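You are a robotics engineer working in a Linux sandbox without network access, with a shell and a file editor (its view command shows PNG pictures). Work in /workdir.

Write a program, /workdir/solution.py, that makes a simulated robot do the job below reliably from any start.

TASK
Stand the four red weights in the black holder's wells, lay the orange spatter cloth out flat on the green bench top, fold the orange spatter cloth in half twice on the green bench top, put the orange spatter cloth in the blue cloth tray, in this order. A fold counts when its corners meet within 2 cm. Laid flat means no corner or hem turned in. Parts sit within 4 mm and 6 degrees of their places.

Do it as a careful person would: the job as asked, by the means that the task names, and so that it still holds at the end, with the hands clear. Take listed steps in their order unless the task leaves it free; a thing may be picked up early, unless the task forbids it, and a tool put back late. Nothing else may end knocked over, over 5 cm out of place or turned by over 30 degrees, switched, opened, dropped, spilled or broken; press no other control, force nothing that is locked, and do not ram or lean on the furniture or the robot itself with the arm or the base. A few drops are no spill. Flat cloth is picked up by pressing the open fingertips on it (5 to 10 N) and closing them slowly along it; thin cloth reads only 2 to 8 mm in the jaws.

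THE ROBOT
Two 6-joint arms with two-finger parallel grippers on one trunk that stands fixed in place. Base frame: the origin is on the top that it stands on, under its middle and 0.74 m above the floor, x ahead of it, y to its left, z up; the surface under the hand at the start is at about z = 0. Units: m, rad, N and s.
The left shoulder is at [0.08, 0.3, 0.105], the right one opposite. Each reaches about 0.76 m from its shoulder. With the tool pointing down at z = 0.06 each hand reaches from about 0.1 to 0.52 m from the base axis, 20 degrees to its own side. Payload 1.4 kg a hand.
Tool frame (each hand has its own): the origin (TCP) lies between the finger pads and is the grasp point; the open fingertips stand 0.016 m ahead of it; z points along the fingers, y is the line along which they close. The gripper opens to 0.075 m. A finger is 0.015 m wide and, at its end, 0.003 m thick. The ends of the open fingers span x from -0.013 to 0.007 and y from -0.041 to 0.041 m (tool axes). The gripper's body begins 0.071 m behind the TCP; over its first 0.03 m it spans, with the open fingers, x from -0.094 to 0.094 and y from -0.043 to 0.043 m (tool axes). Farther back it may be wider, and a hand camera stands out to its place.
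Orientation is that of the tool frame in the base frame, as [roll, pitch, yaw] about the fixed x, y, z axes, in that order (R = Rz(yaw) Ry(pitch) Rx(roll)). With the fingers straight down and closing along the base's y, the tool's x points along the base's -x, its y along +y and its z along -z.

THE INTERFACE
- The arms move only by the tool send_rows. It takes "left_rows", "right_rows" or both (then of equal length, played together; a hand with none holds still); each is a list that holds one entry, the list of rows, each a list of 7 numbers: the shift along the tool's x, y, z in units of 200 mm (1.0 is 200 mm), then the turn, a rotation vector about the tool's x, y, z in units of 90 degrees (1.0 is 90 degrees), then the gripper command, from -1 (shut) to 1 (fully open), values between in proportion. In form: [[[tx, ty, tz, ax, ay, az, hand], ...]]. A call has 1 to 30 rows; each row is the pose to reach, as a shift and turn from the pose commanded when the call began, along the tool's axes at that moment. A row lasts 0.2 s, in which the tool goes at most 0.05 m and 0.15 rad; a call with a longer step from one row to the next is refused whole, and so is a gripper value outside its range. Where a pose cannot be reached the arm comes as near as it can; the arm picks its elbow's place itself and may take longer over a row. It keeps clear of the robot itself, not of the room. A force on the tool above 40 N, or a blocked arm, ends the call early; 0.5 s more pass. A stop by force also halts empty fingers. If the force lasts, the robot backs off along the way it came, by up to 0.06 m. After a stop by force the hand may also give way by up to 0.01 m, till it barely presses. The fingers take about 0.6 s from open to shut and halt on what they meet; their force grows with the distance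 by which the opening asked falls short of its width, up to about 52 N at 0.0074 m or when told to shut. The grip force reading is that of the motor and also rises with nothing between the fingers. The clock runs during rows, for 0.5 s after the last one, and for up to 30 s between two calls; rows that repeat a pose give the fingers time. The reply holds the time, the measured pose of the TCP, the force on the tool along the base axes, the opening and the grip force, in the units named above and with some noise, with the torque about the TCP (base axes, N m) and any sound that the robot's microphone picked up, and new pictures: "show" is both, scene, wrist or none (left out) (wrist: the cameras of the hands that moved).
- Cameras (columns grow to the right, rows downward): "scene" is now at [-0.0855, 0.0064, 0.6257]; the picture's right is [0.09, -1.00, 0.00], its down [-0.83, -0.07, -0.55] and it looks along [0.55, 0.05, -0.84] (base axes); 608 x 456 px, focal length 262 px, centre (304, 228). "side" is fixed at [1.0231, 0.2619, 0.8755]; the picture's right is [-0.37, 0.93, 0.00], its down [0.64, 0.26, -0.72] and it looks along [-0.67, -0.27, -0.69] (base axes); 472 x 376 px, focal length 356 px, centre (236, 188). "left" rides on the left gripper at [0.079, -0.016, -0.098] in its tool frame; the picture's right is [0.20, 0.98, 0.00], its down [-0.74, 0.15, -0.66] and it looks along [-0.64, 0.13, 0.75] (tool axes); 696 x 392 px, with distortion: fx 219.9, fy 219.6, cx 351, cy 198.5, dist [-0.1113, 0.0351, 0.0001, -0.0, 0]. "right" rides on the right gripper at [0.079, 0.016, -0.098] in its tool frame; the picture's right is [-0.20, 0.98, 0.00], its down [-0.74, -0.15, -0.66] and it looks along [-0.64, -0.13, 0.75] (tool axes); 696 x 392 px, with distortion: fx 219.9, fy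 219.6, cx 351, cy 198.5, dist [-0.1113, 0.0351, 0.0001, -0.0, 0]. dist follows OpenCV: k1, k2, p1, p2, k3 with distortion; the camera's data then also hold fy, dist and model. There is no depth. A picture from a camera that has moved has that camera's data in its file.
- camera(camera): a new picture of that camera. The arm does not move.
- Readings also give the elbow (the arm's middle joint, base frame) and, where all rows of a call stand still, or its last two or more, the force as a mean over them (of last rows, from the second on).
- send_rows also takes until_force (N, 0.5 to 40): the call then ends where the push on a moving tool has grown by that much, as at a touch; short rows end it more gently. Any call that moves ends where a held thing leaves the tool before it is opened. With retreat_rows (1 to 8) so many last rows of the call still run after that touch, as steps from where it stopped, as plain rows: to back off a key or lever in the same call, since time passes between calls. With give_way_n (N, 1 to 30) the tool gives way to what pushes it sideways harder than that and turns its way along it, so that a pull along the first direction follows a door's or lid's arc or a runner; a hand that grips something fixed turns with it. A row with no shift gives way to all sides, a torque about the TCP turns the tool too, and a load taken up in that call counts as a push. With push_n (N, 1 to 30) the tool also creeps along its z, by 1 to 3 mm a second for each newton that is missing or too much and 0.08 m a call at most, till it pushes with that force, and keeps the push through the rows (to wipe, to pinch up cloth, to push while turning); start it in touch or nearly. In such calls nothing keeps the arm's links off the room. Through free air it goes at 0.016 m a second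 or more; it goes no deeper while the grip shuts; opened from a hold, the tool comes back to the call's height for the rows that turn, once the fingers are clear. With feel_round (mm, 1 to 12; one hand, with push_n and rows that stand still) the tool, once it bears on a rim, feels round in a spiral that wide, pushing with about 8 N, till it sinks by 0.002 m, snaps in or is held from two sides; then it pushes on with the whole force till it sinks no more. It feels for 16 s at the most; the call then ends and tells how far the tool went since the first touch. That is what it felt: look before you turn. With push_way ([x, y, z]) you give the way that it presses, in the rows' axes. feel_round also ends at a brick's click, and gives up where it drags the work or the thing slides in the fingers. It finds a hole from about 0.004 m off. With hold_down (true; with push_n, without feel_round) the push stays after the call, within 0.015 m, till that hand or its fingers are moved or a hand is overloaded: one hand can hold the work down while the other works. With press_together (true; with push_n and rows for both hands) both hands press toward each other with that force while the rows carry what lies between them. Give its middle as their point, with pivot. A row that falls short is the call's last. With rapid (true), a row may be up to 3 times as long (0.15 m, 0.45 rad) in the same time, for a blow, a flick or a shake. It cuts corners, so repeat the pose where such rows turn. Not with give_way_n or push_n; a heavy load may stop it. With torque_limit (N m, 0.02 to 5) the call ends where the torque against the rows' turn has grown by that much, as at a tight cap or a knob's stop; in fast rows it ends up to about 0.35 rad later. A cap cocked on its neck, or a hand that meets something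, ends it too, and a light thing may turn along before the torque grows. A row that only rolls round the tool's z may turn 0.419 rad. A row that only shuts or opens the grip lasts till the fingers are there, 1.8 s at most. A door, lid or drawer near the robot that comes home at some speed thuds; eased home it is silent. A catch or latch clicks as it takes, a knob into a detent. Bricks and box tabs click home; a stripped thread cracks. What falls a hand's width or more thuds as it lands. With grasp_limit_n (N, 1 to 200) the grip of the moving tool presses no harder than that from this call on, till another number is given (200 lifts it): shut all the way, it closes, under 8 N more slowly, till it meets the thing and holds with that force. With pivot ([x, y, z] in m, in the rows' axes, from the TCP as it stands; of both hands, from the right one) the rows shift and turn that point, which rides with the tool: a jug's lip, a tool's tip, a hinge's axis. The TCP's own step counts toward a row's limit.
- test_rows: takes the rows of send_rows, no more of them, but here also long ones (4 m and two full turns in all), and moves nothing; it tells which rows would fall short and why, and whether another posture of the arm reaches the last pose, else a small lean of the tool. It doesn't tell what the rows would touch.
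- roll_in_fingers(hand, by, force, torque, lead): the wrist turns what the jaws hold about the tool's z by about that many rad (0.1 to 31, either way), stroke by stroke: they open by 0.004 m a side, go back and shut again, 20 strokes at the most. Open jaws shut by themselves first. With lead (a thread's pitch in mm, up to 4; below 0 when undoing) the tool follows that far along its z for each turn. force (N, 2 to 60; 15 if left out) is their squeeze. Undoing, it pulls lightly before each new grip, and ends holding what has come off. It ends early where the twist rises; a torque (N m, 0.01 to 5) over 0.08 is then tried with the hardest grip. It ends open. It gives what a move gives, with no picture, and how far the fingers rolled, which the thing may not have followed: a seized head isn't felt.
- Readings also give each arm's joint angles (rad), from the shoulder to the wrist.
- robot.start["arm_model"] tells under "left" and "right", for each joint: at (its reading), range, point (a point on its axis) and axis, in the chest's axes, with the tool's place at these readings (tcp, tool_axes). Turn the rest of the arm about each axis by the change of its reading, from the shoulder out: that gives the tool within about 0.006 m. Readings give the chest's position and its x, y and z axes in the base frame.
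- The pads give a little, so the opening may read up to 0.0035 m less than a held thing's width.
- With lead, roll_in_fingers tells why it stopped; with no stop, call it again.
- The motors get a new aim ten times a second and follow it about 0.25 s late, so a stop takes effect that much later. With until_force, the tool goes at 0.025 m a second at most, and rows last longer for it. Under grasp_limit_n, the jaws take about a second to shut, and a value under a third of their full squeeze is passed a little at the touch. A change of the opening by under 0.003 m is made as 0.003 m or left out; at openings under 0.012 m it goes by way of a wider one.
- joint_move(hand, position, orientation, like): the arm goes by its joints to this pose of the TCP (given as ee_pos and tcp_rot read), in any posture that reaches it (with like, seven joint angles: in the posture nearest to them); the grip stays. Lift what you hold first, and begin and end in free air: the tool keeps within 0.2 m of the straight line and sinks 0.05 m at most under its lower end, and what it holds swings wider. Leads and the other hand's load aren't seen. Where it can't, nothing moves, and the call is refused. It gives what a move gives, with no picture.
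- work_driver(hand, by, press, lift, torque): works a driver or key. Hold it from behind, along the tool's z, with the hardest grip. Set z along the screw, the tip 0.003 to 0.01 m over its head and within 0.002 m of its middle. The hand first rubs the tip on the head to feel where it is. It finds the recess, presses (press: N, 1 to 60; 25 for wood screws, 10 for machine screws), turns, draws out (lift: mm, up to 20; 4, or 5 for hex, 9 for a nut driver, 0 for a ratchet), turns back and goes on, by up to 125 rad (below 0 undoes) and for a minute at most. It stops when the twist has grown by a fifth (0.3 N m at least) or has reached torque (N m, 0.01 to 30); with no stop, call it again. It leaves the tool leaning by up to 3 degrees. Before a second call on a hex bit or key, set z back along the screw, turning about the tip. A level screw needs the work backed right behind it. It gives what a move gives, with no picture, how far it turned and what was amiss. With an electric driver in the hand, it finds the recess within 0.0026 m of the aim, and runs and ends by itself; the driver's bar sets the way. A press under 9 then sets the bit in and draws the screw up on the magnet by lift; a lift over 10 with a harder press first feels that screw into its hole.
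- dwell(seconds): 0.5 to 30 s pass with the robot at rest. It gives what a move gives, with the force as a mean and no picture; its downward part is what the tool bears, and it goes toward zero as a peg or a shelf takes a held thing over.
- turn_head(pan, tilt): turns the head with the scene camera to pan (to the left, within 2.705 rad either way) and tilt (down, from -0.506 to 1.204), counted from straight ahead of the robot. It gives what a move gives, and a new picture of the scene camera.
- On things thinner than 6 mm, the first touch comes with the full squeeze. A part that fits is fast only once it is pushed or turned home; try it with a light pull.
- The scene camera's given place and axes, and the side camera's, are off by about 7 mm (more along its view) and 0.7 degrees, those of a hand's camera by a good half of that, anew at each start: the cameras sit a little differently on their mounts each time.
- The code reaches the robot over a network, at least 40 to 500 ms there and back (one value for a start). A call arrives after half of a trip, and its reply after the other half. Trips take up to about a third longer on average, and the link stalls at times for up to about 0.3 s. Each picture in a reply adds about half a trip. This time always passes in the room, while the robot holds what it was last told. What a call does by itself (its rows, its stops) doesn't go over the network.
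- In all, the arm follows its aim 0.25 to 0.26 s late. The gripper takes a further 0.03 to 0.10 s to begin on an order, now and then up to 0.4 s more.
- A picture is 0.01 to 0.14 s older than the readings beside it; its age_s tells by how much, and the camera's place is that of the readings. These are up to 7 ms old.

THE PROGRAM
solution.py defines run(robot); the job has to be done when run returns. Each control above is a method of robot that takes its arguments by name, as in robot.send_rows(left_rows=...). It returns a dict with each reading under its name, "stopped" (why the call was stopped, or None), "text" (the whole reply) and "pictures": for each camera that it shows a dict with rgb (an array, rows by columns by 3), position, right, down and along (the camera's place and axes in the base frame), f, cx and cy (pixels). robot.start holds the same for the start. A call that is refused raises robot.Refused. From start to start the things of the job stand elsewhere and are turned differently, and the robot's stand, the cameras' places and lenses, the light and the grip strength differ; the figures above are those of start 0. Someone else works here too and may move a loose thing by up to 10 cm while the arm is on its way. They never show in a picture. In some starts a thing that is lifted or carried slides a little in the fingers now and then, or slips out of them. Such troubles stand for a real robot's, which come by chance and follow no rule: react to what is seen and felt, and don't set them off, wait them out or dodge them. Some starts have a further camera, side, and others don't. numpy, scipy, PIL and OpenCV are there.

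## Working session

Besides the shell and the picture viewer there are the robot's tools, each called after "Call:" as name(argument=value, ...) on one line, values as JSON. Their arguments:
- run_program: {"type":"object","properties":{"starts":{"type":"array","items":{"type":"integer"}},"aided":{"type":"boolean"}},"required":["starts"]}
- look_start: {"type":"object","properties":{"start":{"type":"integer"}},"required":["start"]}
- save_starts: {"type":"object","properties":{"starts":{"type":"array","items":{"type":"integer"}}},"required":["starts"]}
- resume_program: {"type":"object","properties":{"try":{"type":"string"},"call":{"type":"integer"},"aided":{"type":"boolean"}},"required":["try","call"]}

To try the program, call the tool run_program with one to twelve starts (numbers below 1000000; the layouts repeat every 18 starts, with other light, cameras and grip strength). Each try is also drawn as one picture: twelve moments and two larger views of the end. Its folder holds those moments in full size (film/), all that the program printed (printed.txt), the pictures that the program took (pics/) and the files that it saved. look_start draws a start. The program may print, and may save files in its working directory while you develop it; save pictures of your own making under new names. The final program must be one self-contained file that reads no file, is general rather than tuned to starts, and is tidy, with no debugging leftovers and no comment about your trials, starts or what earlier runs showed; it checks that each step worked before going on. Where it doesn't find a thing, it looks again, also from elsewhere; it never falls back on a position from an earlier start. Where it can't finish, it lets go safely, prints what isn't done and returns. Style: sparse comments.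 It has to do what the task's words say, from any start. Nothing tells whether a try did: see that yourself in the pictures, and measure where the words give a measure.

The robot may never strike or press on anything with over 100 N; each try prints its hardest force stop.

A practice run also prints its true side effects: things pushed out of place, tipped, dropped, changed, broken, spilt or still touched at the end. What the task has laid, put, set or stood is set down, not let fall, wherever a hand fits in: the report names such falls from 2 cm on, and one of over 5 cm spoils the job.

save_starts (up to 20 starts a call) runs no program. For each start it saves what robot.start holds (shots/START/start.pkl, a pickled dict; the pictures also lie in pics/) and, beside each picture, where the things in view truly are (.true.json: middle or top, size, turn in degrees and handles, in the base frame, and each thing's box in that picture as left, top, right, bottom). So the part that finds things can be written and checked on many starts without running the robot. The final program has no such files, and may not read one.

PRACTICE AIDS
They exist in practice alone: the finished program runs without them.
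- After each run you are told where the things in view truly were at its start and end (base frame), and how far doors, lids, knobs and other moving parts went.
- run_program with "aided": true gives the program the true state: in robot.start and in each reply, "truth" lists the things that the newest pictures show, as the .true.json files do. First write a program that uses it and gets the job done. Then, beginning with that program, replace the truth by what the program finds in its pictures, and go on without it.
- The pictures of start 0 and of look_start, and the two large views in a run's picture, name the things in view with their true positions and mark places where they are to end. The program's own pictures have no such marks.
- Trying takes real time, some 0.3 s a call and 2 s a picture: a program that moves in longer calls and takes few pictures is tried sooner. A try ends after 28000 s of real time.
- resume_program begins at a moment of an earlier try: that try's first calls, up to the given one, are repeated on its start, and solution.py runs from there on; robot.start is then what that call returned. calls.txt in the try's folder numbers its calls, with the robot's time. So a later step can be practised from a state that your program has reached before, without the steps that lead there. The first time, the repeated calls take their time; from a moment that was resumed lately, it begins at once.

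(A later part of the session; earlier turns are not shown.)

```bash
cd /workdir/dev; python3 sum.py '037*' | head -150; wc -l ../src/*
```

```text
== 37_start110
56/150s d261/272 w156/121 f28 a20 tip end 0.56 apex 0.39 LAY [278-304]
102/264s d324/275 w398/411 f16 a73 back [278-308] slide
106/283s d414/413 w406/404 f15 a99 slide
110/298s d411/415 w411/398 f16 a99 hem 0.40 LAY [262-268]
127/340s d320/331 w404/415 f16 a80 back [264-270] slide
131/358s d414/412 w410/408 f15 a100 slide
135/373s d415/412 w411/405 f15 a100 hem 0.41 LAY [264-266]
155/425s d325/327 w401/415 f16 a80 back [264-268] slide
159/443s d413/411 w409/408 f16 a100 back [168-174] slide
163/458s d411/414 w413/406 f16 a100 hem 0.41 LAY [270-276]
180/501s d321/320 w405/416 f17 a78 back [270-276] slide
184/519s d413/411 w410/411 f16 a101 back [170-174] slide
188/534s d413/413 w412/409 f16 a101 tip end 0.56 apex 0.37 LAY [266-278]
235/652s d329/312 w400/412 f17 a78
== 37_start111
52/131s d153/133 w280/307 f54 a20 tip end 0.56 apex 0.36 LAY [226-276] [212-266]
102/263s d355/262 w384/414 f30 a71 back [214-268] slide
106/281s d422/405 w358/407 f18 a95 tip end 0.52 apex 0.38 LAY [236-244]
154/400s d306/294 w400/414 f7 a72 back [238-246] slide
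158/418s d414/408 w413/409 f7 a99 F1 !right hand out of reach, approached as far as the arm can!
180/469s d211/209 w416/417 f7 a51 (2 3) tip end 0.55 apex 0.36 LAY [224-236]
226/587s d320/298 w399/413 f9 a76 back [224-238] slide
230/605s d416/408 w410/405 f7 a99 slide
234/621s d416/410 w412/402 f5 a99
== 37_start113
56/150s d328/254 w129/175 f79 a19 tip end 0.46 end !out of reach! !out of reach! !out of reach! !no second corner could be taken!
98/264s d245/288 w199/150 f64 a22 tip end 0.57 apex 0.39 LAY [250-258]
145/389s d345/336 w390/416 f7 a82 back [250-256] slide
149/409s d412/413 w406/410 f7 a100 F1
167/456s d199/225 w412/415 f5 a51 (15 30) tip end 0.45 end !out of reach! !out of reach! !out of reach! !no second corner could be taken!
208/574s d287/259 w66/141 f19 a20 (16 33) tip end 0.54 apex 0.39 LAY [266-272]
255/698s d318/326 w383/413 f8 a77
== 37_start114
58/166s d143/134 w239/288 f27 a19 tip end !out of reach! !out of reach! !out of reach! !no second corner could be taken!
79/223s d346/396 w101/160 f49 a23 tip end !out of reach! !out of reach! !out of reach! !no second corner could be taken!
101/283s d239/314 w166/127 f23 a24 (7 92) tip end !out of reach! !out of reach! !out of reach! !no second corner could be taken!
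122/341s d287/299 w158/176 f73 a22 (27 53) tip end !out of reach! !out of reach! !out of reach! !no second corner could be taken!
143/398s d290/244 w200/196 f75 a22 (44 61) tip end 0.50 apex !the cloth is not in the fingers! !the cloth is not in the fingers! !row 10 (left hand): the held thing left the tool; the!
209/571s d322/266 w176/238 f72 a22 tip end !the cloth is not in the fingers! 0.53 apex 0.35 LAY [338-1000] !the cloth has not opened!
278/767s d240/236 w217/219 f70 a24 (40 62)
== 37_start118
52/132s d194/118 w258/248 f37 a18 tip end 0.57 apex !the cloth is not in the fingers! !the cloth is not in the fingers! !the cloth is not in the fingers! !no second corner could be taken!
118/306s d252/251 w155/167 f79 a18 tip end 0.52 apex 0.36 LAY [272-308] [252-280]
172/444s d353/313 w346/348 f27 a66 back [252-282] slide
176/460s d415/401 w409/373 f48 a87 back [156-186] slide
180/475s d415/402 w410/373 f47 a87 hem 0.38 LAY [280-288]
196/513s d317/305 w377/412 f25 a70 back [280-284] slide
200/530s d412/405 w407/389 f31 a93 back [170-180] slide
204/545s d412/407 w409/384 f27 a92 hem !the cloth is not in the fingers!
214/572s d402/403 w408/396 f26 a92 back [176-184] slide
218/587s d412/404 w406/394 f28 a93 hem 0.40 LAY [286-298]
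237/629s d307/291 w404/411 f6 a73
== 37_start119
== 37_start120
54/146s d153/133 w262/278 f46 a19 tip end 0.57 apex !right hand out of reach, approached as far as the arm can! !right hand out of reach, approached as far as the arm can! !the cloth is not in the fingers! !no second corner could be taken!
119/339s d251/287 w105/164 f45 a18 tip end 0.55 apex 0.34 LAY [256-282]
170/472s d341/300 w392/395 f15 a78 back [260-282] slide
174/490s d418/404 w402/398 f24 a99 hem 0.41 LAY [248-262]
192/537s d351/322 w405/412 f11 a83 back [248-264] slide
196/555s d413/408 w406/404 f10 a101 slide
200/570s d411/411 w410/403 f10 a101 hem 0.39 LAY [264-268]
218/626s d322/320 w403/416 f10 a80
== 37_start121
63/158s d292/260 w140/174 f80 a19 tip end 0.54 apex 0.36 LAY [282-354] [262-336]
117/288s d339/317 w351/358 f69 a64 back [262-326] slide
121/306s d414/387 w379/382 f59 a84 back [150-220] slide
125/321s d412/395 w384/382 f67 a83 hem 0.40 LAY [266-278]
144/365s d328/312 w406/373 f13 a73 back [268-280] slide
148/383s d414/394 w405/412 f46 a94 back [170-190] slide
152/398s d415/398 w405/411 f45 a94 hem 0.40 LAY [268-282]
170/439s d324/312 w377/377 f11 a70 back [272-280] slide
174/457s d412/401 w411/402 f40 a94 back [168-176] slide
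178/471s d412/401 w410/403 f40 a94 hem !the cloth is not in the fingers!
189/498s d406/395 w415/406 f40 a94 tip end !row 9 (left hand): the force on the tool passed its l! 0.57 apex 0.37 LAY [250-288]
247/637s d350/281 w386/395 f50 a73
== 37_start122
61/162s d124/131 w241/283 f49 a18 tip end 0.59 apex 0.42 LAY [280-294] !left hand out of reach, approached as far as the arm can!
115/301s d309/294 w395/414 f43 a72 back [288-294] slide
119/321s d413/413 w406/407 f45 a97 hem 0.40 LAY [266-274]
136/368s d317/330 w404/416 f6 a79 back [266-276] slide
140/387s d412/409 w410/408 f5 a99 slide
144/404s d414/406 w410/404 f8 a99 F1
163/455s d209/224 w424/417 f15 a51 (10 31) tip end 0.58 apex 0.37 LAY [280-288]
210/581s d303/304 w397/412 f10 a74 back [284-288] slide
214/601s d409/406 w406/410 f6 a99 hem 0.40 LAY [274-276]
233/657s d319/315 w403/416 f8 a78
== 37_start123
55/136s d177/188 w339/250 f59 a24 tip end 0.50 apex 0.39 LAY [348-380] [334-364] [326-360] !the cloth has not opened!
112/290s d208/213 w247/266 f81 a22 tip end 0.46 end 0.54 apex 0.32 LAY [276-352] [252-312]
182/461s d355/292 w332/324 f14 a65 back [252-308] slide
186/479s d416/421 w355/383 f53 a88 tip end 0.56 apex !the cloth is not in the fingers! 0.34 LAY [280-342] [262-326]
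246/631s d344/311 w340/377 f74 a64
== 37_start124
53/148s d148/126 w274/300 f37 a19 tip end 0.52 apex 0.37 LAY [312-1000] [274-566] [244-538] !the cloth has not opened!
114/322s d163/212 w252/210 f76 a19 tip end 0.54 apex 0.40 LAY !row 8 (right hand): the held thing left the tool; the!
166/459s d299/297 w246/250 f106 a26 tip end 0.58 apex 0.33 LAY [270-298]
217/589s d319/282 w349/410 f16 a70 back [278-300] slide
221/607s d411/410 w387/397 f14 a96 hem 0.39 LAY [280-288]
240/657s d314/291 w405/412 f5 a74
== 37_start125
  356 ../src/1_core.py
  228 ../src/2_vision.py
   75 ../src/2_vision_cloth.py
  160 ../src/3_setup.py
  240 ../src/4_weights.py
  171 ../src/5_hands.py
  414 ../src/6_cloth.py
   22 ../src/7_main.py
 1666 total
```

```bash
cd /workdir; cat src/1_core.py src/3_setup.py src/4_weights.py
```

```text
"""Stands the weights in the holder, then spreads the cloth, folds it twice and lays it in the tray."""
import itertools
from collections import namedtuple
from contextlib import suppress

import cv2
import numpy as np
from scipy.ndimage import map_coordinates
from scipy.optimize import least_squares
from scipy.spatial.transform import Rotation

UP = np.array([0., 0., 1.])
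TIP = .016
OPEN = .075


class Unfinished(Exception):
    pass


class Stopped(Exception):
    pass


# ---------------------------------------------------------------- geometry

def turn(vector):
    return cv2.Rodrigues(np.asarray(vector, float))[0]


def turn_of(R):
    return Rotation.from_matrix(R).as_rotvec()


def norm(v):
    return np.linalg.norm(v, axis=-1)


def unit(v):
    return v / np.maximum(norm(v), 1e-12)[..., None]


def bearing(v):
    return np.arctan2(v[1], v[0])


def towards(angle):
    return np.array([np.cos(angle), np.sin(angle)])


def across(v):
    return np.stack([-v[..., 1], v[..., 0]], -1)


def wrap(angle):
    return (angle + np.pi) % (2 * np.pi) - np.pi


def nearest_side(yaw, angle):
    """Of the four bearings of a square's sides, the one nearest to an angle."""
    return angle + wrap(4 * (yaw - angle)) / 4


def at(xy, z):
    return np.array([xy[0], xy[1], z])


def tool(heading, lean=0., roll=0.):
    """Fingers down, leaning towards the heading and closing across it, then rolled about themselves."""
    return turn(UP * heading) @ turn([0, -lean, 0]) @ np.diag([-1., 1., -1.]) @ turn(-UP * roll)


def square(centre, yaw, size):
    """Corners of a rectangle, anticlockwise from the near right one."""
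    return centre[:2] + np.array([[-1, -1], [1, -1], [1, 1], [-1, 1]]) * np.divide(size, 2) @ turn(UP * yaw)[:2, :2].T


def outside(pose, size, points):
    """How far points lie outside a square."""
    return np.abs((points - pose[:2]) @ turn(UP * pose[2])[:2, :2]).max(-1) - size / 2


def gap_to_path(points, a, b):
    share = np.clip((points - a) @ (b - a) / max((b - a) @ (b - a), 1e-9), 0, 1)
    return norm(points - a - share[:, None] * (b - a)).min(initial=1.)


# ---------------------------------------------------------------- arms

Step = namedtuple('Step', 'p R jaw press rows pace', defaults=(None, None, None, None, 1, .04))


class Arm:
    """Kinematics of one arm, with the calibrated difference between its readings and the truth."""
    JOINTS = [0, 1, 3, 4, 5, 6]
    STIFFNESS = np.array([80., 80., 80., 20., 10., 10.])
    SAG = np.array([0., -.002, .002, -.002, 0., 0.])
    LAG, LAG_PER_REACH = np.array([.005, .004, .015, .017, .009, .01]), np.array([0., .04, 0., 0., 0., 0.])

    def __init__(self, name, start):
        model, chest = start['arm_model'][name], np.array(start['chest position'])
        self.name, self.side = name, 1 if name == 'left' else -1
        self.home = np.array(model['at'])[self.JOINTS]
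        self.low, self.high = np.array(model['range'])[self.JOINTS].T
        self.low[2] = .42
        self.points = np.array(model['point'])[self.JOINTS] + chest
        self.axes = unit(np.array(model['axis'])[self.JOINTS])
        self.tcp = np.array(model['tcp']) + chest
        self.tcp_axes = Rotation.from_matrix(np.array(model['tool_axes']).T).as_matrix()
        self.base = self.points[0, :2]
        self.home_jacobian = self.chain(self.posture(at(self.base + [.34, 0], .1)))[2][:3]
        self.error = np.zeros(9)
        self.way = np.zeros(6)
        self.jaw, self.press = OPEN, 0.
        self.obstacles = []
        self.read(start)
        self.rebase()
        camera = start['pictures'][name]
        p, R = self.reading
        self.lens_turn = Rotation.from_matrix(np.array([camera[k] for k in ('right', 'down', 'along')]) @ R).as_matrix()
        self.lens_place = R.T @ (camera['position'] - p)

    def posture(self, p):
        return np.array([bearing(p[:2] - self.base) * self.axes[0, 2], .4, 1.45, 1.2, 1.57, 0.])

    def links(self, q):
        R, t, points, axes = np.eye(3), np.zeros(3), [], []
        for axis, point, angle in zip(self.axes, self.points, q - self.home):
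            points.append(R @ point + t)
            axes.append(R @ axis)
            Q = turn(axis * angle)
            t, R = t + R @ (point - Q @ point), R @ Q
        return np.array(points), np.array(axes), R @ self.tcp + t, R @ self.tcp_axes

    def chain(self, q):
        points, axes, p, R = self.links(q)
        return p, R, np.vstack([np.cross(axes, p - points).T, axes.T])

    def true(self, q, error=None):
        error = self.error if error is None else error
        p, R, J = self.chain(q + error[:6])
        return p + error[6:9] - self.home_jacobian @ error[:6], R, J

    def solve(self, p, R, q=None, margin=.07, model=None):
        """Joint readings that put the tool at a pose, or as near as they can, and the miss."""
        q = self.posture(p) if q is None else q
        low, high = self.low + margin, self.high - margin
        for _ in range(25):
            now, axes, J = (model or self.true)(q)
            miss = np.r_[p - now, .1 * turn_of(R @ axes.T)]
            if norm(miss) < 5e-5:
                break
            J[3:] *= .1
            for _ in range(3):
                change = J.T @ np.linalg.solve(J @ J.T + 2e-5 * np.eye(6), miss)
                blocked = ((q <= low) & (change < 0)) | ((q >= high) & (change > 0))
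                if not blocked.any():
                    break
                J[:, blocked] = 0
            q = np.clip(q + change / max(1., 2 * np.abs(change).max()), low, high)
            if norm(change) < 1e-4:
                break
        return q, norm(miss)

    def has_room(self, p, R):
        """Whether the wrist and the camera keep off the head's pole, the arm's base and the things on the bench."""
        lens, wrist = p + R @ self.lens_place, p - .1 * R[:, 2]
        if min(norm(lens[:2]), norm((p - .185 * R[:, 2])[:2])) < .085:
            return False
        if any(lens[2] < height + .03 and outside(pose, size, lens[:2]) < .02 for pose, size, height in self.obstacles):
            return False
        return p[2] > .2 or norm(lens[:2] - self.base) > .1 and norm(wrist[:2] - self.base) > .115

    def reaches(self, p, R):
        return self.has_room(p, R) and self.solve(p, R)[1] < 5e-4

    def heading(self, p):
        return bearing(p[:2] - self.base)

    def read(self, reply):
        self.reading = (np.array(reply[self.name + '_ee_pos']),
                        Rotation.from_euler('xyz', reply[self.name + '_tcp_rot']).as_matrix())
        angles = np.array(reply[self.name + '_joint angles'])[self.JOINTS]
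        self.q = self.solve(*self.reading, angles, -.1, self.chain)[0]
        self.width = reply[self.name + '_width']
        self.force = np.array(reply.get(self.name + '_mean force', reply[self.name + '_contact_force']))

    def rebase(self):
        """After a stop the commanded pose is only roughly known, until the arm is anchored again."""
        self.aim, self.goal_q, self.press, self.adrift = self.reading, self.q, 0., True

    @property
    def pose(self):
        return self.true(self.q)[:2]

    @property
    def goal(self):
        return self.true(self.goal_q)[:2]

    def command(self, p, R, press):
        """The pose to ask for, so that the soft joints come to rest at p, R and press down."""
        q = self.solve(p, R, self.goal_q, .03)[0]
        self.way = np.clip(self.way + (q - self.goal_q) / .003, -1, 1)
        self.goal_q, self.press = q, press
        bend = -press * self.chain(q)[2][2] / self.STIFFNESS
        lag = self.LAG + self.LAG_PER_REACH * norm(p[:2] - self.base)
        return self.chain(np.clip(q + self.SAG + lag * self.way + bend, self.low, self.high))[:2]


class Rig:
    """Both arms and the cameras; moves are given in true base coordinates."""

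    def __init__(self, robot):
        self.robot = robot
        self.left, self.right = self.arms = [Arm(name, robot.start) for name in ('left', 'right')]
        self.scene_error = np.zeros(6)
        self.views = {}

    def call(self, name, **arguments):
        try:
            reply = getattr(self.robot, name)(**arguments)
        except self.robot.Refused as refusal:
            raise Stopped(str(refusal))
        for arm in self.arms:
            if arm.name + '_ee_pos' in reply:
                arm.read(reply)
        self.views = {arm: View(reply['pictures'][arm.name], arm) for arm in self.arms
                      if arm.name in reply.get('pictures', {})}
        return reply

    def look(self, arm=None):
        picture = self.call('camera', camera=arm.name if arm else 'scene')['pictures']
        return self.views[arm] if arm else View(picture['scene']).corrected(self.scene_error)

    def anchor(self, arm, p, R):
        """A move by the joints, after which the commanded pose is known again."""
        q = arm.solve(p, R)[0]
        aim = arm.chain(q)[:2]
        self.call('joint_move', hand=arm.name, position=aim[0].tolist(),
                  orientation=Rotation.from_matrix(aim[1]).as_euler('xyz').tolist(),
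                  like=np.insert(q, 2, 0.).tolist())
        arm.aim, arm.goal_q, arm.press, arm.adrift = aim, q, 0., False

    def move(self, plans, look=False, rest=1, rapid=False):
        """Plays one list of steps for each arm, together."""
        tracks = {arm: [] for arm in plans}
        for steps in zip(*plans.values()):
            legs, count = [], 1
            for arm, step in zip(plans, steps):
                p, R = arm.goal
                shift = np.zeros(3) if step.p is None else step.p - p
                twist = np.zeros(3) if step.R is None else turn_of(step.R @ R.T)
                legs.append((arm, step, p, R, shift, twist, arm.jaw, arm.press))
                count = max(count, step.rows, int(np.ceil(max(norm(shift) / step.pace, norm(twist) / (.36 if rapid else .12)))))
            for arm, step, p, R, shift, twist, jaw, press in legs:
                arm.jaw = jaw if step.jaw is None else step.jaw
                end = press if step.press is None else step.press
                for share in np.arange(1, count + 1) / count:
                    pose = arm.command(p + share * shift, turn(share * twist) @ R, press + share * (end - press))
                    tracks[arm].append((*pose, jaw + share * (arm.jaw - jaw) if step.rows > 1 else arm.jaw))
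        self.play(tracks, look, rest, rapid)

    def go(self, arm, *steps, **options):
        self.move({arm: steps}, **options)
        return self.views.get(arm)

    def play(self, tracks, look, rest, rapid):
        rows, last = [], [arm.aim for arm in tracks]
        for row in zip(*tracks.values()):
            twists = [turn_of(new[1] @ old[1].T) for old, new in zip(last, row)]
            parts = int(max(max(norm(new[0] - old[0]) / .049, norm(twist) / .148)
                            for old, new, twist in zip(last, row, twists)) / (3 if rapid else 1)) + 1
            rows += [[(old[0] + share * (new[0] - old[0]), turn(share * twist) @ old[1], new[2])
                      for old, new, twist in zip(last, row, twists)] for share in np.arange(1, parts + 1) / parts]
            last = row
        rows += rows[-1:] * rest
        while rows:
            count = 1
            while count < min(30, len(rows)) and all(
                    norm(turn_of(arm.aim[1].T @ row[1])) < 2.9 for arm, row in zip(tracks, rows[count])):
                count += 1
            batch, rows, arguments = rows[:count], rows[count:], {'rapid': True} if rapid else {}
            for i, arm in enumerate(tracks):
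                p, R = arm.aim
                arguments[arm.name + '_rows'] = [[
                    [*(R.T @ (row[i][0] - p) / .2).tolist(), *(turn_of(R.T @ row[i][1]) / (np.pi / 2)).tolist(),
                     float(np.clip(2 * row[i][2] / OPEN - 1, -1, 1))] for row in batch]]
            self.send(tracks, show='wrist' if look and not rows else 'none', **arguments)
            for i, arm in enumerate(tracks):
                arm.aim = batch[-1][i][:2]

    def send(self, arms, **arguments):
        try:
            reply = self.call('send_rows', **arguments)
            reason = reply['stopped'] or next((key for key in reply if 'out of reach' in key), None)
            if reason:
                raise Stopped(reason)
        except Stopped:
            for arm in arms:
                arm.rebase()
            raise

    def grip(self, arms, jaws, force):
        """Works the fingers alone; a new force makes shut fingers squeeze afresh."""
        rows = [[[0.] * 6 + [2 * jaw / OPEN - 1] for jaw in jaws]]
        for arm in arms:
            arm.jaw = jaws[-1]
        self.send(arms, show='none', grasp_limit_n=force, **{arm.name + '_rows': rows for arm in arms})

    def other(self, arm):
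        return self.right if arm is self.left else self.left

    def route(self, arm, p, R, height=.13):
        """Steps that rise, swing round the arm's base at a safe height and come down to a pose."""
        now, axes = arm.goal
        steps = []
        for share in (0, .25, .5, .75, 1):
            heading = arm.heading(now) + share * wrap(arm.heading(p) - arm.heading(now))
            reach = norm(now[:2] - arm.base) * (1 - share) + norm(p[:2] - arm.base) * share
            point = at(arm.base + reach * towards(heading), max(height, now[2] + share * (p[2] - now[2])))
            ends = [turn(UP * (heading - arm.heading(x))) @ Q for x, Q in ((now, axes), (p, R))]
            rolls = [arm.solve(x, Q)[0][5] for x, Q in ((now, axes), (p, R))]
            spin = -arm.axes[5] @ arm.tcp_axes[:, 2] * (rolls[0] - rolls[1])
            twist = turn_of(ends[1] @ turn(-UP * spin) @ ends[0].T)
            Q = turn(share * twist) @ ends[0] @ turn(UP * spin * share)
            for lean in np.arange(0, .8, .1):
                leant = turn(lean * at(-across(towards(heading)), 0)) @ Q
                if arm.reaches(point, leant):
                    Q = leant
                    break
            steps.append(Step(point, Q, press=0.))
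        return steps + [Step(p, R)]

    def park(self, *arms, heading=1.45):
        """Takes the hands out to the sides, clear of the bench and of the scene camera's view."""
        poses = {arm: (at(arm.base + .28 * towards(heading * arm.side), .14), tool(heading * arm.side, .2)) for arm in arms}
        for group in [arms] + [[arm] for arm in arms] * 2:
            group = [arm for arm in group if norm(arm.goal[0] - poses[arm][0]) > .01]
            try:
                self.move({arm: self.route(arm, *poses[arm]) for arm in group}, rest=0)
            except Stopped:
                self.rise(*group, let_go=False)
        for arm in arms * 2:
            if arm.adrift:
                with suppress(Stopped):
                    self.anchor(arm, *poses[arm])
        if any(arm.adrift for arm in arms):
            raise Stopped('an arm cannot get clear')

    def rise(self, *arms, let_go=True):
        """Gets up off the bench after a mishap, slantwise if straight up is barred."""
< truncated lines 352-425 >
...urn False

    @staticmethod
    def calibrate_lens(arm, view):
        tips = view.hand[0] + FINGERTIPS @ view.hand[1].T
        pixels = [find_fingertip(view, expected) for expected in view.project(tips)]
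        if pixels[0] is None or pixels[1] is None:
            return False
        fit = least_squares(lambda x: np.r_[(view.project(tips - x) - pixels).ravel(), 80 * x], np.zeros(3))
        if np.abs(fit.fun).max() > 2.5:
            return False
        arm.lens_place = arm.lens_place + view.hand[1].T @ fit.x
        return True

    def calibrate_arms(self):
        rig = self.rig
        targets = {self.tray_arm: (TRAY, self.tray), self.holder_arm: (HOLDER, self.holder)}
        views = {arm: [] for arm in rig.arms}
        for back, aside, z, lean, swivel in ((.04, -.03, .12, .1, .7), (.03, 0, .1, 0., 0.), (.01, 0, .1, .45, 0.),
                                             (.04, .08, .12, .1, -.8)):
            plans = {}
            for arm, (_, pose) in targets.items():
                out = unit(pose[:2] - arm.base)
                reach = np.clip(norm(pose[:2] - arm.base) - back, .19, .33)
                p = at(arm.base + reach * out - arm.side * aside * across(out), z)
                R = tool(arm.heading(p), lean, -arm.side * swivel)
                plans[arm] = [Step(p, R)] if views[arm] else rig.route(arm, p, R)
            rig.move(plans, look=True, rest=2)
            for arm in rig.arms:
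                views[arm].append(rig.views[arm])
        return all([self.calibrate_joints(arm, views[arm], *targets[arm]) for arm in rig.arms])

    @staticmethod
    def calibrate_joints(arm, views, box, pose):
        eyes = []
        for view in views:
            view.mount(arm)
            eyes.append(view.place)

        def sights(x):
            for view, eye in zip(views, eyes):
                view.mount(arm, x[:9])
                yield view, box_outline(box, x[9:], eye)

        spread = np.r_[.012, .01, .01, .06, .04, .04, [.004] * 3, .0012, .0012, .004]
        x, counts = fit_outlines(sights, np.r_[np.zeros(9), pose], spread, (14, 8, 4, 2), search=40)
        if sorted(counts)[1] < 18:
            return False
        arm.error = x[:9]
        return True

    def survey(self):
        """A scene picture, in which the holder and the tray are found anew if they have moved."""
        view = self.view = self.rig.look()
        self.holder, self.tray = (self.follow(view, box, pose) for box, pose in self.boxes)
        return view

    @staticmethod
    def follow(view, box, pose):
        def fit(guess):
            return fit_outlines(lambda x: [(view, box_outline(box, x, view.place))], guess, np.array([.01, .01, .05]), (4, 2))

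        x, count = fit(pose)
        if count[0] >= 40:
            return x if norm(x[:2] - pose[:2]) > .003 else pose
        rough = find_box(view, box)
        if rough is not None:
            x, again = fit(rough)
            if again[0] > max(25, count[0] + 10):
                return x
        return pose

    @property
    def wells(self):
        return wells_of(self.holder)

    @property
    def boxes(self):
        return (HOLDER, self.holder), (TRAY, self.tray)

    @property
    def obstacles(self):
        return [(self.holder, HOLDER.top[0], .052), (self.tray, TRAY.top[0], TRAY.height)]

    def room(self, points):
        return min(outside(pose, size, points).min() for pose, size, _ in self.obstacles)

    def lane(self, margin):
        """The range of y between the holder and the tray, less a margin on each side as far as there is room."""
        spans = sorted(square(pose, pose[2], size)[:, 1].tolist() for pose, size, _ in self.obstacles)
        low, high = max(spans[0]), min(spans[1])
        return min(low + margin, (low + high) / 2), max(high - margin, (low + high) / 2)


# ---------------------------------------------------------------- weights

CARRY_HEIGHT = .031


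class Weights:
    """Stands the weights in the wells, one at a time, guided by the hand's camera."""

    def __init__(self, rig, bench):
        self.rig, self.bench, self.arm = rig, bench, bench.holder_arm
        self.seated = set()
        self.foot = self.lean = None

    def stand_all(self):
        rig = self.rig
        for _ in range(18):
            rig.park(*rig.arms)
            found = self.find(self.bench.survey(), 20)
            wells = self.bench.wells
            self.seated = {k for k in self.seated if any(norm(xy - wells[k]) < .02 for xy in found)}
            if len(self.seated) == 4:
                return
            try:
                loose = self.loose(found) or self.search()
                if loose:
                    self.fetch(min(loose, key=lambda xy: norm(xy - self.bench.holder[:2])), found)
            except Stopped:
                rig.rise(self.arm)
        raise Unfinished('not all weights stand in the wells')

    def find(self, view, least):
        found = []
        for blob in view.blobs('red', least):
            high, low = (np.median(view.on_level(blob, z), 0) for z in (.02, .01))
            if norm(low - self.bench.holder[:2]) < .6:
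                found.append(high if self.on_holder(high) else low)
        return found

    def on_holder(self, xy):
        return outside(self.bench.holder, HOLDER.top[0], xy) < .008

    def loose(self, found):
        return [xy for xy in found if all(norm(xy - self.bench.wells[k]) > .02 for k in self.seated)]

    def search(self):
        arm = self.arm
        for heading in (-.5, 0., .5, 1.):
            heading *= -arm.side
            step = at(arm.base + .36 * towards(heading), .15), tool(heading, .3)
            loose = self.loose(self.find(self.rig.go(arm, *self.rig.route(arm, *step), look=True), 60))
            if loose:
                return loose
        return []

    def axes_at(self, xy):
        """The hand's axes, swivelled where its camera would meet the arm's base."""
        arm = self.arm
        options = [tool(arm.heading(xy) + swivel * arm.side, self.lean) for swivel in (0, -.5, .5, -1., 1., -1.4, 1.4)]
        inner = at(xy - .008 * unit(xy - arm.base), KNOB_HEIGHT)
        return next((R for R in options if arm.has_room(inner, R)), options[0])

    def hand_at(self, xy, z, back=0.):
        R = self.axes_at(xy)
        return at(xy, z) - back * R[:, 2], R

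    def holding_at(self, xy, z):
        R = self.axes_at(xy)
        return at(xy, z) - R @ self.foot, R

    def lean_for(self, xy):
        for self.lean in np.arange(.07, 1.9, .07):
            if all(self.arm.reaches(*self.hand_at(xy + .01 * unit(xy - self.arm.base), z)) for z in (.03, .09)):
                return
        raise Unfinished('a weight is out of reach')

    def fetch(self, xy, found):
        rig, arm = self.rig, self.arm
        for attempt in range(4):
            self.lean_for(xy)
            steps = rig.route(arm, *self.hand_at(xy, KNOB_HEIGHT, .055))
            view = rig.go(arm, *steps[-1 if attempt else 0:], Step(jaw=.052), look=True)
            near = self.loose(self.find(view, 120))
            if not near:
                return
            xy, aimed = min(near, key=lambda other: norm(other - xy)), xy
            if norm(xy - aimed) < .015:
                break
        else:
            return
        wells = self.bench.wells
        if self.on_holder(xy):
            if not self.check(view, norm(wells - xy).argmin()):
                self.pull_out(xy)
            return
        foot = self.foot_in(view, xy)
        others = [other for other in found + near if norm(other - xy) > .03]
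        rest = np.mean(self.loose(others) + [xy], 0)
        free = [k for k in set(range(4)) - self.seated if arm.reaches(*self.hand_at(wells[k], KNOB_HEIGHT + WELL_FLOOR))]
        if not self.grip(foot):
            return
        if free:
            k = max(free, key=lambda k: norm(wells[k] - rest))
            self.carry(wells[k], others)
            self.seat(k)
        else:
            self.set_aside()

    def pull_out(self, xy):
        """The knob of a weight that is wedged in a well leans to or from the arm."""
        for lean in .01, 0., -.01:
            if self.grip(at(xy + lean * unit(xy - self.arm.base), WELL_FLOOR + .004)):
                return self.set_aside()

    @staticmethod
    def foot_in(view, xy):
        """A standing weight's foot; its size in the picture tells how far the outstretched arm has sagged."""
        foot = fit_outlines(lambda x: [(view, disc_outline(x, view.place))], at(xy, .003), np.array([.008, .008, .004]),
                            (6, 4, 2), search=10)[0]
        return foot + (view.place - foot) * (np.clip(foot[2], -.001, .011) - foot[2]) / (view.place[2] - foot[2])

    def grip(self, foot):
        rig, arm = self.rig, self.arm
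        z = foot[2] + KNOB_HEIGHT
        aim, R = self.hand_at(foot[:2], z)
        for _ in range(2):
            rig.go(arm, Step(aim - .025 * R[:, 2], R), Step(aim, pace=.01), rest=2)
            miss = at(foot, z) - arm.pose[0]
            if norm(miss) < .0035:
                break
            aim = aim + miss
        rig.go(arm, Step(jaw=.02, rows=3), Step(jaw=0., rows=3))
        p, R = arm.pose
        self.foot = R.T @ (foot - p) * [1, 0, 1]
        if abs(arm.width - KNOB_WIDTH) > .005:
            self.release()
            return False
        return True

    def carry(self, goal, others):
        """Goes round the other things, low over the bench, and over them only if there is no way round."""
        arm, view = self.arm, self.bench.view
        start = arm.pose[0][:2]
        cloth = np.argwhere(view.masks['orange'][::3, ::3])[:, ::-1] * 3.
        things = np.vstack([view.on_level(cloth, .02), np.reshape(others, (-1, 2))])
        things = things[norm(things - start) < .5]
        wanted = min(.044, norm(things - start).min(initial=1.) - .002)
        inner = min(.18, norm(np.array([start, goal]) - arm.base).min() - .012)
        grid = np.mgrid[-.2:.21:.02, -.2:.21:.02].reshape(2, -1).T + (start + goal) / 2
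        paths = [[goal]] + [[via, goal] for via in grid[np.argsort(norm(grid - start) + norm(grid - goal))]]
        for path in paths:
            if all(gap_to_path(things, a, b) > wanted and gap_to_path(arm.base[None], a, b) > inner
                   and arm.reaches(*self.holding_at(b, CARRY_HEIGHT)) for a, b in zip([start] + path, path)):
                z = CARRY_HEIGHT
                break
        else:
            path, z = [goal], .062
        self.rig.go(arm, Step(arm.goal[0] + UP * (z - (arm.goal[0] + arm.goal[1] @ self.foot)[2]), pace=.015),
                    *(Step(*self.holding_at(xy, z), pace=.025) for xy in path))
        if arm.width < KNOB_WIDTH / 2:
            raise Stopped('the weight slipped out')

    def set_aside(self):
        rig, arm = self.rig, self.arm
        chart = Chart(self.bench.view)
        spots = np.array([arm.base + reach * towards(heading)
                          for reach in (.24, .3, .36, .42) for heading in np.arange(-1.1, 1.15, .1)])
        spot = spots[np.argmax(np.minimum(chart.room(chart['green'] > .5, spots), .06) - .05 * norm(spots - arm.pose[0][:2]))]
        self.carry(spot, self.bench.wells[list(self.seated)])
        rig.go(arm, Step(*self.holding_at(spot, 0.), press=7., pace=.008), rest=3)
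        self.release()

    def release(self):
        p, R = self.arm.goal
        return self.rig.go(self.arm, Step(press=0., rows=2), Step(jaw=.045, rows=4), Step(p + .015 * UP, pace=.01),
                           Step(p + .015 * UP - .03 * R[:, 2]), look=True)

    def holder_in(self, view):
        """The wells' floors as this picture shows them."""
        guess = np.r_[self.bench.holder, 0.]
        x, count = fit_outlines(lambda x: [(view, box_outline(HOLDER, x[:3], view.place, x[3]))], guess,
                                np.array([.004, .004, .015, .002]), (8, 4, 2))
        x = x if count[0] >= 12 else guess
        return np.c_[wells_of(x), np.full(4, x[3] + WELL_FLOOR)]

    def offset(self, view, k):
        """From the held weight's foot to the floor of its well."""
        well = self.holder_in(view)[k]
        p, R = view.hand
        foot, count = fit_outlines(lambda x: [(view, disc_outline(x, view.place))], p + R @ self.foot, .003, (5, 3, 2),
                                   search=16)
        if count[0] >= 10:
            self.foot = R.T @ (foot - p)
        return well - (p + R @ self.foot)

    def seat(self, k):
        """Each correction comes down the same way again, so that the joints' friction repeats itself."""
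        rig, arm = self.rig, self.arm
        depth, out = HOLDER.height - WELL_FLOOR, unit(self.bench.wells[k] - arm.base)
        aim, R = self.holding_at(self.bench.wells[k], HOLDER.height + .006)
        swing, lead = at(.006 * across(out), .02), at(.0013 * out + .0005 * arm.side * across(out), 0)
        looks = misses = 0
        while looks < 8 and misses < 3:
            view = rig.go(arm, Step(aim + swing, R, press=0.), Step(aim + .012 * UP, pace=.005), Step(aim, pace=.005),
                          rest=2, look=True)
            offset = self.offset(view, k) + lead
            aim = aim + offset + (depth + .005) * UP
            if norm(offset[:2]) > .0011 + .0002 * looks or offset[2] > -depth - .0015:
                looks += 1
                continue
            seated = arm.pose[0] + offset
            rig.go(arm, Step(arm.goal[0] + at(offset[:2] / 2, offset[2]), pace=.005), rest=2)
            pushed = arm.pose[0] - seated
            if pushed[2] < .4 * depth:
                self.check(self.release(), k)
                return
            looks, misses = 0, misses + 1
            lead[:2] += np.clip(pushed[:2] / 3, -.0012, .0012)
            self.straighten()
        self.set_aside()

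    def straighten(self):
        """A weight that has met a well's rim hangs tilted; pressing it on the holder's middle rights it."""
        arm = self.arm
        p, R = self.holding_at(self.bench.holder[:2], HOLDER.height)
        self.rig.go(arm, Step(at(arm.goal[0], p[2] + .018), pace=.01), Step(p + .018 * UP, R, pace=.02),
                    Step(p, pace=.006), Step(press=7., rows=2), Step(rows=2), Step(p + .02 * UP, press=0., pace=.01))

    def check(self, view, k):
        """An upright weight fills its well with red, but for the part that its knob hides."""
        well = self.holder_in(view)[k]
        xy, count = fit_outlines(lambda x: [(view, disc_outline(at(x, well[2]), view.place, sunk=True))],
                                 well[:2], .004, (5, 3))
        chart = Chart(view, well[2] + DISC_HEIGHT, .0005, xy - .03, xy + .03)
        red = chart.points(np.argwhere(chart['red'] > .5)[:, ::-1]) - xy
        if count[0] >= 12 and norm(xy - well[:2]) < .004 and .55 < len(red) * chart.cell ** 2 / (np.pi * DISC_RADIUS ** 2) < .96:
            if norm(red.mean(0) - .005 * unit(view.place[:2] - xy)) < .003:
                self.seated.add(k)
        return k in self.seated
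```

```bash
cd /workdir; sed -n 345,360p src/1_core.py; sed -n 1,66p src/3_setup.py; cat src/5_hands.py src/7_main.py
```

```text
                with suppress(Stopped):
                    self.anchor(arm, *poses[arm])
        if any(arm.adrift for arm in arms):
            raise Stopped('an arm cannot get clear')

    def rise(self, *arms, let_go=True):
        """Gets up off the bench after a mishap, slantwise if straight up is barred."""
        for x, y in (0, 0), (.05, 0), (0, .05), (-.05, 0):
            with suppress(Stopped):
                return self.move({arm: [Step(jaw=max(arm.jaw, .045) if let_go else None, press=0., rows=4),
                                        Step(at(arm.goal[0] + [x, y * arm.side, 0], max(arm.goal[0][2], .1)), pace=.025)]
                                  for arm in arms})


# ---------------------------------------------------------------- calibration and survey

FINGERTIPS = np.array([[.0065, -.0395, TIP], [.0065, .0395, TIP]])


class Bench:
    """Where the holder and the tray stand, and the calibration that rests on them."""

    def __init__(self, rig):
        self.rig = rig
        self.view = self.holder = self.tray = self.edge = self.holder_arm = self.tray_arm = None

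    def calibrate(self):
        rig = self.rig
        for arm in rig.arms:
            p = arm.pose[0]
            rig.anchor(arm, at(p, .14), tool(arm.heading(p), .2))
        for heading, tilt in ((1.45, 1.), (1.1, .9), (1.7, 1.1)):
            rig.park(*rig.arms, heading=heading)
            view = View(rig.call('turn_head', pan=0., tilt=tilt)['pictures']['scene'])
            if self.calibrate_scene(view) and self.calibrate_lenses() and self.calibrate_arms():
                return
        raise Unfinished('the holder and the tray could not be measured')

    def calibrate_scene(self, view):
        rough = find_box(view, HOLDER), find_box(view, TRAY)
        if rough[0] is None or rough[1] is None:
            return False

        def sights(x):
            seen = view.corrected(x[:6])
            boxes = [(HOLDER, x[6:9]), (TRAY, x[9:])] + [(PLATE, at(arm.base - .001, 0)) for arm in self.rig.arms]
            return [(seen, box_outline(box, pose, view.place)) for box, pose in boxes]

        spread = np.r_[[.012] * 3, .007, .007, .012, [.03, .03, .1] * 2]
        x, counts = fit_outlines(sights, np.r_[np.zeros(6), rough[0], rough[1]], spread, (8, 4, 2))
        self.rig.scene_error, self.holder, self.tray = x[:6], x[6:9], x[9:]
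        self.view = view.corrected(x[:6])
        self.holder_arm, self.tray_arm = sorted(self.rig.arms, key=lambda arm: norm(arm.base - self.holder[:2]))
        self.edge = self.far_edge(self.view)
        return min(counts[:2]) >= 25

    @staticmethod
    def far_edge(view):
        chart = Chart(view, 0., .002, (.3, -.25), (.85, .25))
        green = cv2.morphologyEx((chart['green'] > .5).astype(np.uint8), cv2.MORPH_OPEN, np.ones((7, 7)))
        return chart.low[0] + chart.cell * np.percentile((green * np.arange(green.shape[1])).max(1), 60)

    def plain_views(self, arm):
        """Poses in which both fingertips stand out against the bench or the tray, the best first."""
        chart = Chart(self.view)
        headings, reaches = (x.ravel() for x in np.meshgrid(np.arange(-1.3, .55, .1) * -arm.side, np.arange(.2, .37, .02)))
        out = towards(headings).T
        spots = arm.base + reaches[:, None] * out
        room = np.min([sum(chart.room(chart[colour] > .5, spots + .03 * out + side * across(out))
                           for colour in ('green', 'blue')) for side in (-.06, .06)], 0)
        return [(at(spots[k], .075), tool(headings[k])) for k in np.argsort(-room)]

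    def calibrate_lenses(self):
        rig = self.rig
        waiting = {arm: self.plain_views(arm) for arm in rig.arms}
        for k in (0, 4, 12):
            rig.move({arm: rig.route(arm, *poses[k]) for arm, poses in waiting.items()}, look=True)
            waiting = {arm: poses for arm, poses in waiting.items() if not self.calibrate_lens(arm, rig.views[arm])}


# ---------------------------------------------------------------- handling cloth

class Hands:
    """Pinching, carrying and letting go of cloth. A grip's facing is 1 if the cloth lies ahead of the hand, else -1."""

    def __init__(self, rig):
        self.rig = rig
        self.facing, self.roll, self.lean = {}, {}, {}

    @staticmethod
    def holds(arm):
        return arm.jaw == 0 and arm.width > .0002

    @staticmethod
    def toe(R):
        """The lowest point of the fingers' ends, from the TCP."""
        return R @ [.001 - .006 * np.clip(R[2, 0] / .08, -1, 1), 0., TIP]

    def touching(self, point, R, height=0.):
        return at(point, height) - self.toe(R)

    def can_touch(self, arm, point, R):
        clear = min(norm(point), norm(point - arm.base)) > .155 and norm(point - self.rig.other(arm).base) > .19
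        return clear and all(arm.reaches(self.touching(point, R, height), R) for height in (0., .04))

    def stance(self, arm, point, inward, slack=.6):
        """Cost, axes and facing of a hand with both fingertips on the bench, closing across the inward direction."""
        options = []
        for facing, off in itertools.product((1, -1), np.arange(-slack, slack + .01, .15)):
            heading = bearing(inward * facing) + off
            outward = np.cos(heading - arm.heading(point))
            if outward > -.4:
                options += [(abs(off) + .6 * abs(lean) + .1 * (1 - outward), heading, lean * np.sign(outward), facing)
                            for lean in np.arange(-.4, .75, .1)]
        for cost, heading, lean, facing in sorted(options):
            if self.can_touch(arm, point, tool(heading, lean)):
                return cost, tool(heading, lean), facing
        return np.inf, None, 0

    def upright(self, arm, point, heading):
        """The least leaning axes with which the fingertips touch a point."""
        for lean in sorted(np.arange(-.6, .75, .1), key=abs):
            if self.can_touch(arm, point, tool(heading, lean)):
                return tool(heading, lean)
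        raise Stopped('out of reach')

    @staticmethod
    def nearest_axes(arm, p, roll):
        """The tool's axes at p with the least lean and about this roll."""
        leans = np.arange(-.6, 1.9, .07)
        leans = leans[np.argsort(np.abs(leans - max(0., 3 * p[2] - .35) - .01))]
        for wanted in (roll, np.copysign(1.1, roll)):
            for lean in leans:
                R = tool(arm.heading(p), lean, wanted)
                if arm.reaches(p, R):
                    return R
        return tool(arm.heading(p), np.clip(3 * p[2] + .5, 0, 1.4), np.clip(roll, -1.4, 1.4))

    def hover(self, grips, height=.05):
        """Brings the open hands over their grips, each a point and the tool's axes; gives their pictures."""
        self.rig.move({arm: self.rig.route(arm, self.touching(point, R, height), R)[:-1]
                       + [Step(self.touching(point, R, height), R, OPEN)] for arm, (point, R) in grips.items()}, look=True)
        return self.rig.views

    def come_in(self, arm, point, R, height):
        """Brings one open hand over a point from its own side; gives its picture."""
        above = self.touching(point, R, height)
        return self.rig.go(arm, *self.rig.route(arm, above + [0, .1 * arm.side, .01], R), Step(above, jaw=OPEN), look=True)

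    def press_on(self, grips, jaw, press, tries):
        """Sets the fingertips down, and again where the joints' friction has left them off their aim."""
        aims, waiting = dict(grips), list(grips)
        for attempt in range(tries):
            self.rig.move({arm: [Step(jaw=jaw), Step(self.touching(*aims[arm], .014), aims[arm][1], press=0., pace=.012),
                                 Step(self.touching(*aims[arm]), pace=.007), Step(press=2.)] for arm in waiting})
            for arm in list(waiting):
                p, R = arm.pose
                miss = grips[arm][0] - (p + self.toe(R))[:2]
                if abs(miss @ R[:2, 1]) < .0045 / tries and norm(miss) < .012 / tries or attempt == tries - 1:
                    waiting.remove(arm)
                else:
                    aims[arm] = aims[arm][0] + miss, aims[arm][1]
            if not waiting:
                break
        self.rig.move({arm: [Step(press=press, rows=2)] for arm in grips})
        return aims

    def pinch(self, grips, jaw=.042, press=10., tries=2, least=.0003):
        """Gathers a ridge of cloth between the pressed fingertips; too thin a ridge is smoothed out again."""
        rig = self.rig
        aims = self.press_on(grips, jaw, press, tries)
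        for force in (40., 45.):
            try:
                rig.grip(grips, [0., 0.], force)
            except Stopped:
                rig.move({arm: [Step(self.touching(*aim), aim[1], 0., press), Step(rows=3)] for arm, aim in aims.items()})
        if min(arm.width for arm in grips) < least:
            rig.grip(grips, [jaw / 2, jaw], 200.)
        rig.move({arm: [Step(press=0.), Step(self.touching(*aim, .025), pace=.012)] for arm, aim in aims.items()}, rest=0)
        for arm, (point, R) in grips.items():
            self.roll[arm] = wrap(bearing(-R[:, 0]) - arm.heading(point))
        self.confirm(grips)

    def confirm(self, arms):
        if not all(self.holds(arm) for arm in arms):
            raise Stopped('the cloth is not in the fingers')

    def carry(self, *legs, pace=.035, rest=0, rapid=False):
        """Each leg gives each arm a place, and the bearing in which the cloth leaves its fingers there, or None."""
        plans = {arm: [] for arm in legs[0]}
        for goals in legs:
            starts = {arm: (steps[-1].p if steps else arm.goal[0], self.roll[arm]) for arm, steps in plans.items()}
            shares = np.linspace(0, 1, 2 + int(max(norm(goals[arm][0] - starts[arm][0]) for arm in goals) / .07))[1:]
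            for arm, (goal, body) in goals.items():
                start, roll = starts[arm]
                if body is not None:
                    self.roll[arm] = np.clip(wrap(body + (self.facing[arm] < 0) * np.pi - arm.heading(goal)), -1.6, 1.6)
                path = [(start + share * (goal - start), roll + share * (self.roll[arm] - roll)) for share in shares]
                plans[arm] += [Step(p, self.nearest_axes(arm, p, roll), press=0., pace=pace) for p, roll in path]
        self.rig.move(plans, rest=rest, rapid=rapid)
        self.confirm(plans)

    def carry_both(self, path, y, span, behind=0., **options):
        """Takes two corners abreast along a path of x and z."""
        self.carry(*({arm: (np.array([x, y + arm.side * span / 2, z]), -arm.side * (np.pi / 2 + behind))
                      for arm in self.rig.arms} for x, z in path), **options)

    def stretch(self, x, y, z):
        """Draws the hands apart until the cloth holds them back; gives their distance."""
        left, right = self.rig.arms
        span = np.clip(norm(left.pose[0] - right.pose[0]) - .03, .2, .48)
        self.carry_both([(x, z)], y, span)
        while span < .58:
            span += .03
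            self.carry_both([(x, z)], y, span, pace=.012, rest=1)
            if span - norm(left.pose[0] - right.pose[0]) > .017:
                break
        return norm(left.pose[0] - right.pose[0])

    def abreast(self, centre, yaw, span, tilt, pace=.03):
        """Steps for two hands that hold a fold across the yaw, with their fingers tilted towards it."""
        steps, line = {}, -across(towards(yaw))
        changes = sorted(itertools.product(np.arange(-.8, .85, .1), np.arange(-.5, .55, .1)),
                         key=lambda change: abs(change[0]) + 1.5 * abs(change[1]))
        for arm in self.rig.arms:
            p, facing = np.array(centre) - at(arm.side * span / 2 * line, 0), self.facing[arm]
            options = [turn(at(line, 0) * (tilt + more)) @ tool(bearing(line * arm.side * facing), (self.lean[arm] + lean) * facing)
                       for more, lean in changes]
            steps[arm] = Step(p, next((R for R in options if arm.reaches(p, R)), options[0]), press=0., pace=pace)
        return steps

    def together(self, *steps, rest=0):
        self.rig.move({arm: [step[arm] for step in steps] for arm in self.rig.arms}, rest=rest)
        self.confirm(self.rig.arms)

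    def let_go(self, *arms):
        self.rig.move({arm: [Step(jaw=.055, rows=4), Step(arm.goal[0] + .06 * UP - .02 * arm.goal[1][:, 2])] for arm in arms},
                      rest=0)

    def slide(self, strokes, jaw=0.):
        """strokes: for each arm, the points and headings through which its fingertips drag the cloth along the bench."""
        plans = {}
        for arm, stroke in strokes.items():
            poses = [(point, self.upright(arm, point, heading)) for point, heading in stroke]
            plans[arm] = self.rig.route(arm, self.touching(*poses[0], .04), poses[0][1]) + [
                Step(jaw=jaw, rows=2), Step(self.touching(*poses[0]), pace=.01), Step(press=5., rows=2),
                *(Step(self.touching(*pose), pose[1], pace=.012) for pose in poses[1:]),
                Step(rows=2), Step(press=0.), Step(self.touching(*poses[-1], .04), pace=.02), Step(jaw=max(jaw, .02))]
        self.rig.move(plans, rest=0)


def run(robot):
    rig = Rig(robot)
    bench = Bench(rig)
    cloth = Cloth(rig, bench)
    left_to_do = ['stand the weights in the wells', 'spread the cloth, fold it twice and put it in the tray']
    try:
        bench.calibrate()
        weights = Weights(rig, bench)
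        weights.stand_all()
        left_to_do.pop(0)
        cloth.put_away()
        left_to_do = ['stand the weights in the wells again']
        weights.stand_all()
        print('Done.')
    except (Unfinished, Stopped) as problem:
        print(f'Stopped: {problem}. Not done: {"; ".join(left_to_do)}.')
        try:
            cloth.set_down()
        except Stopped as problem:
            print(f'The hands could not be parked: {problem}.')
```

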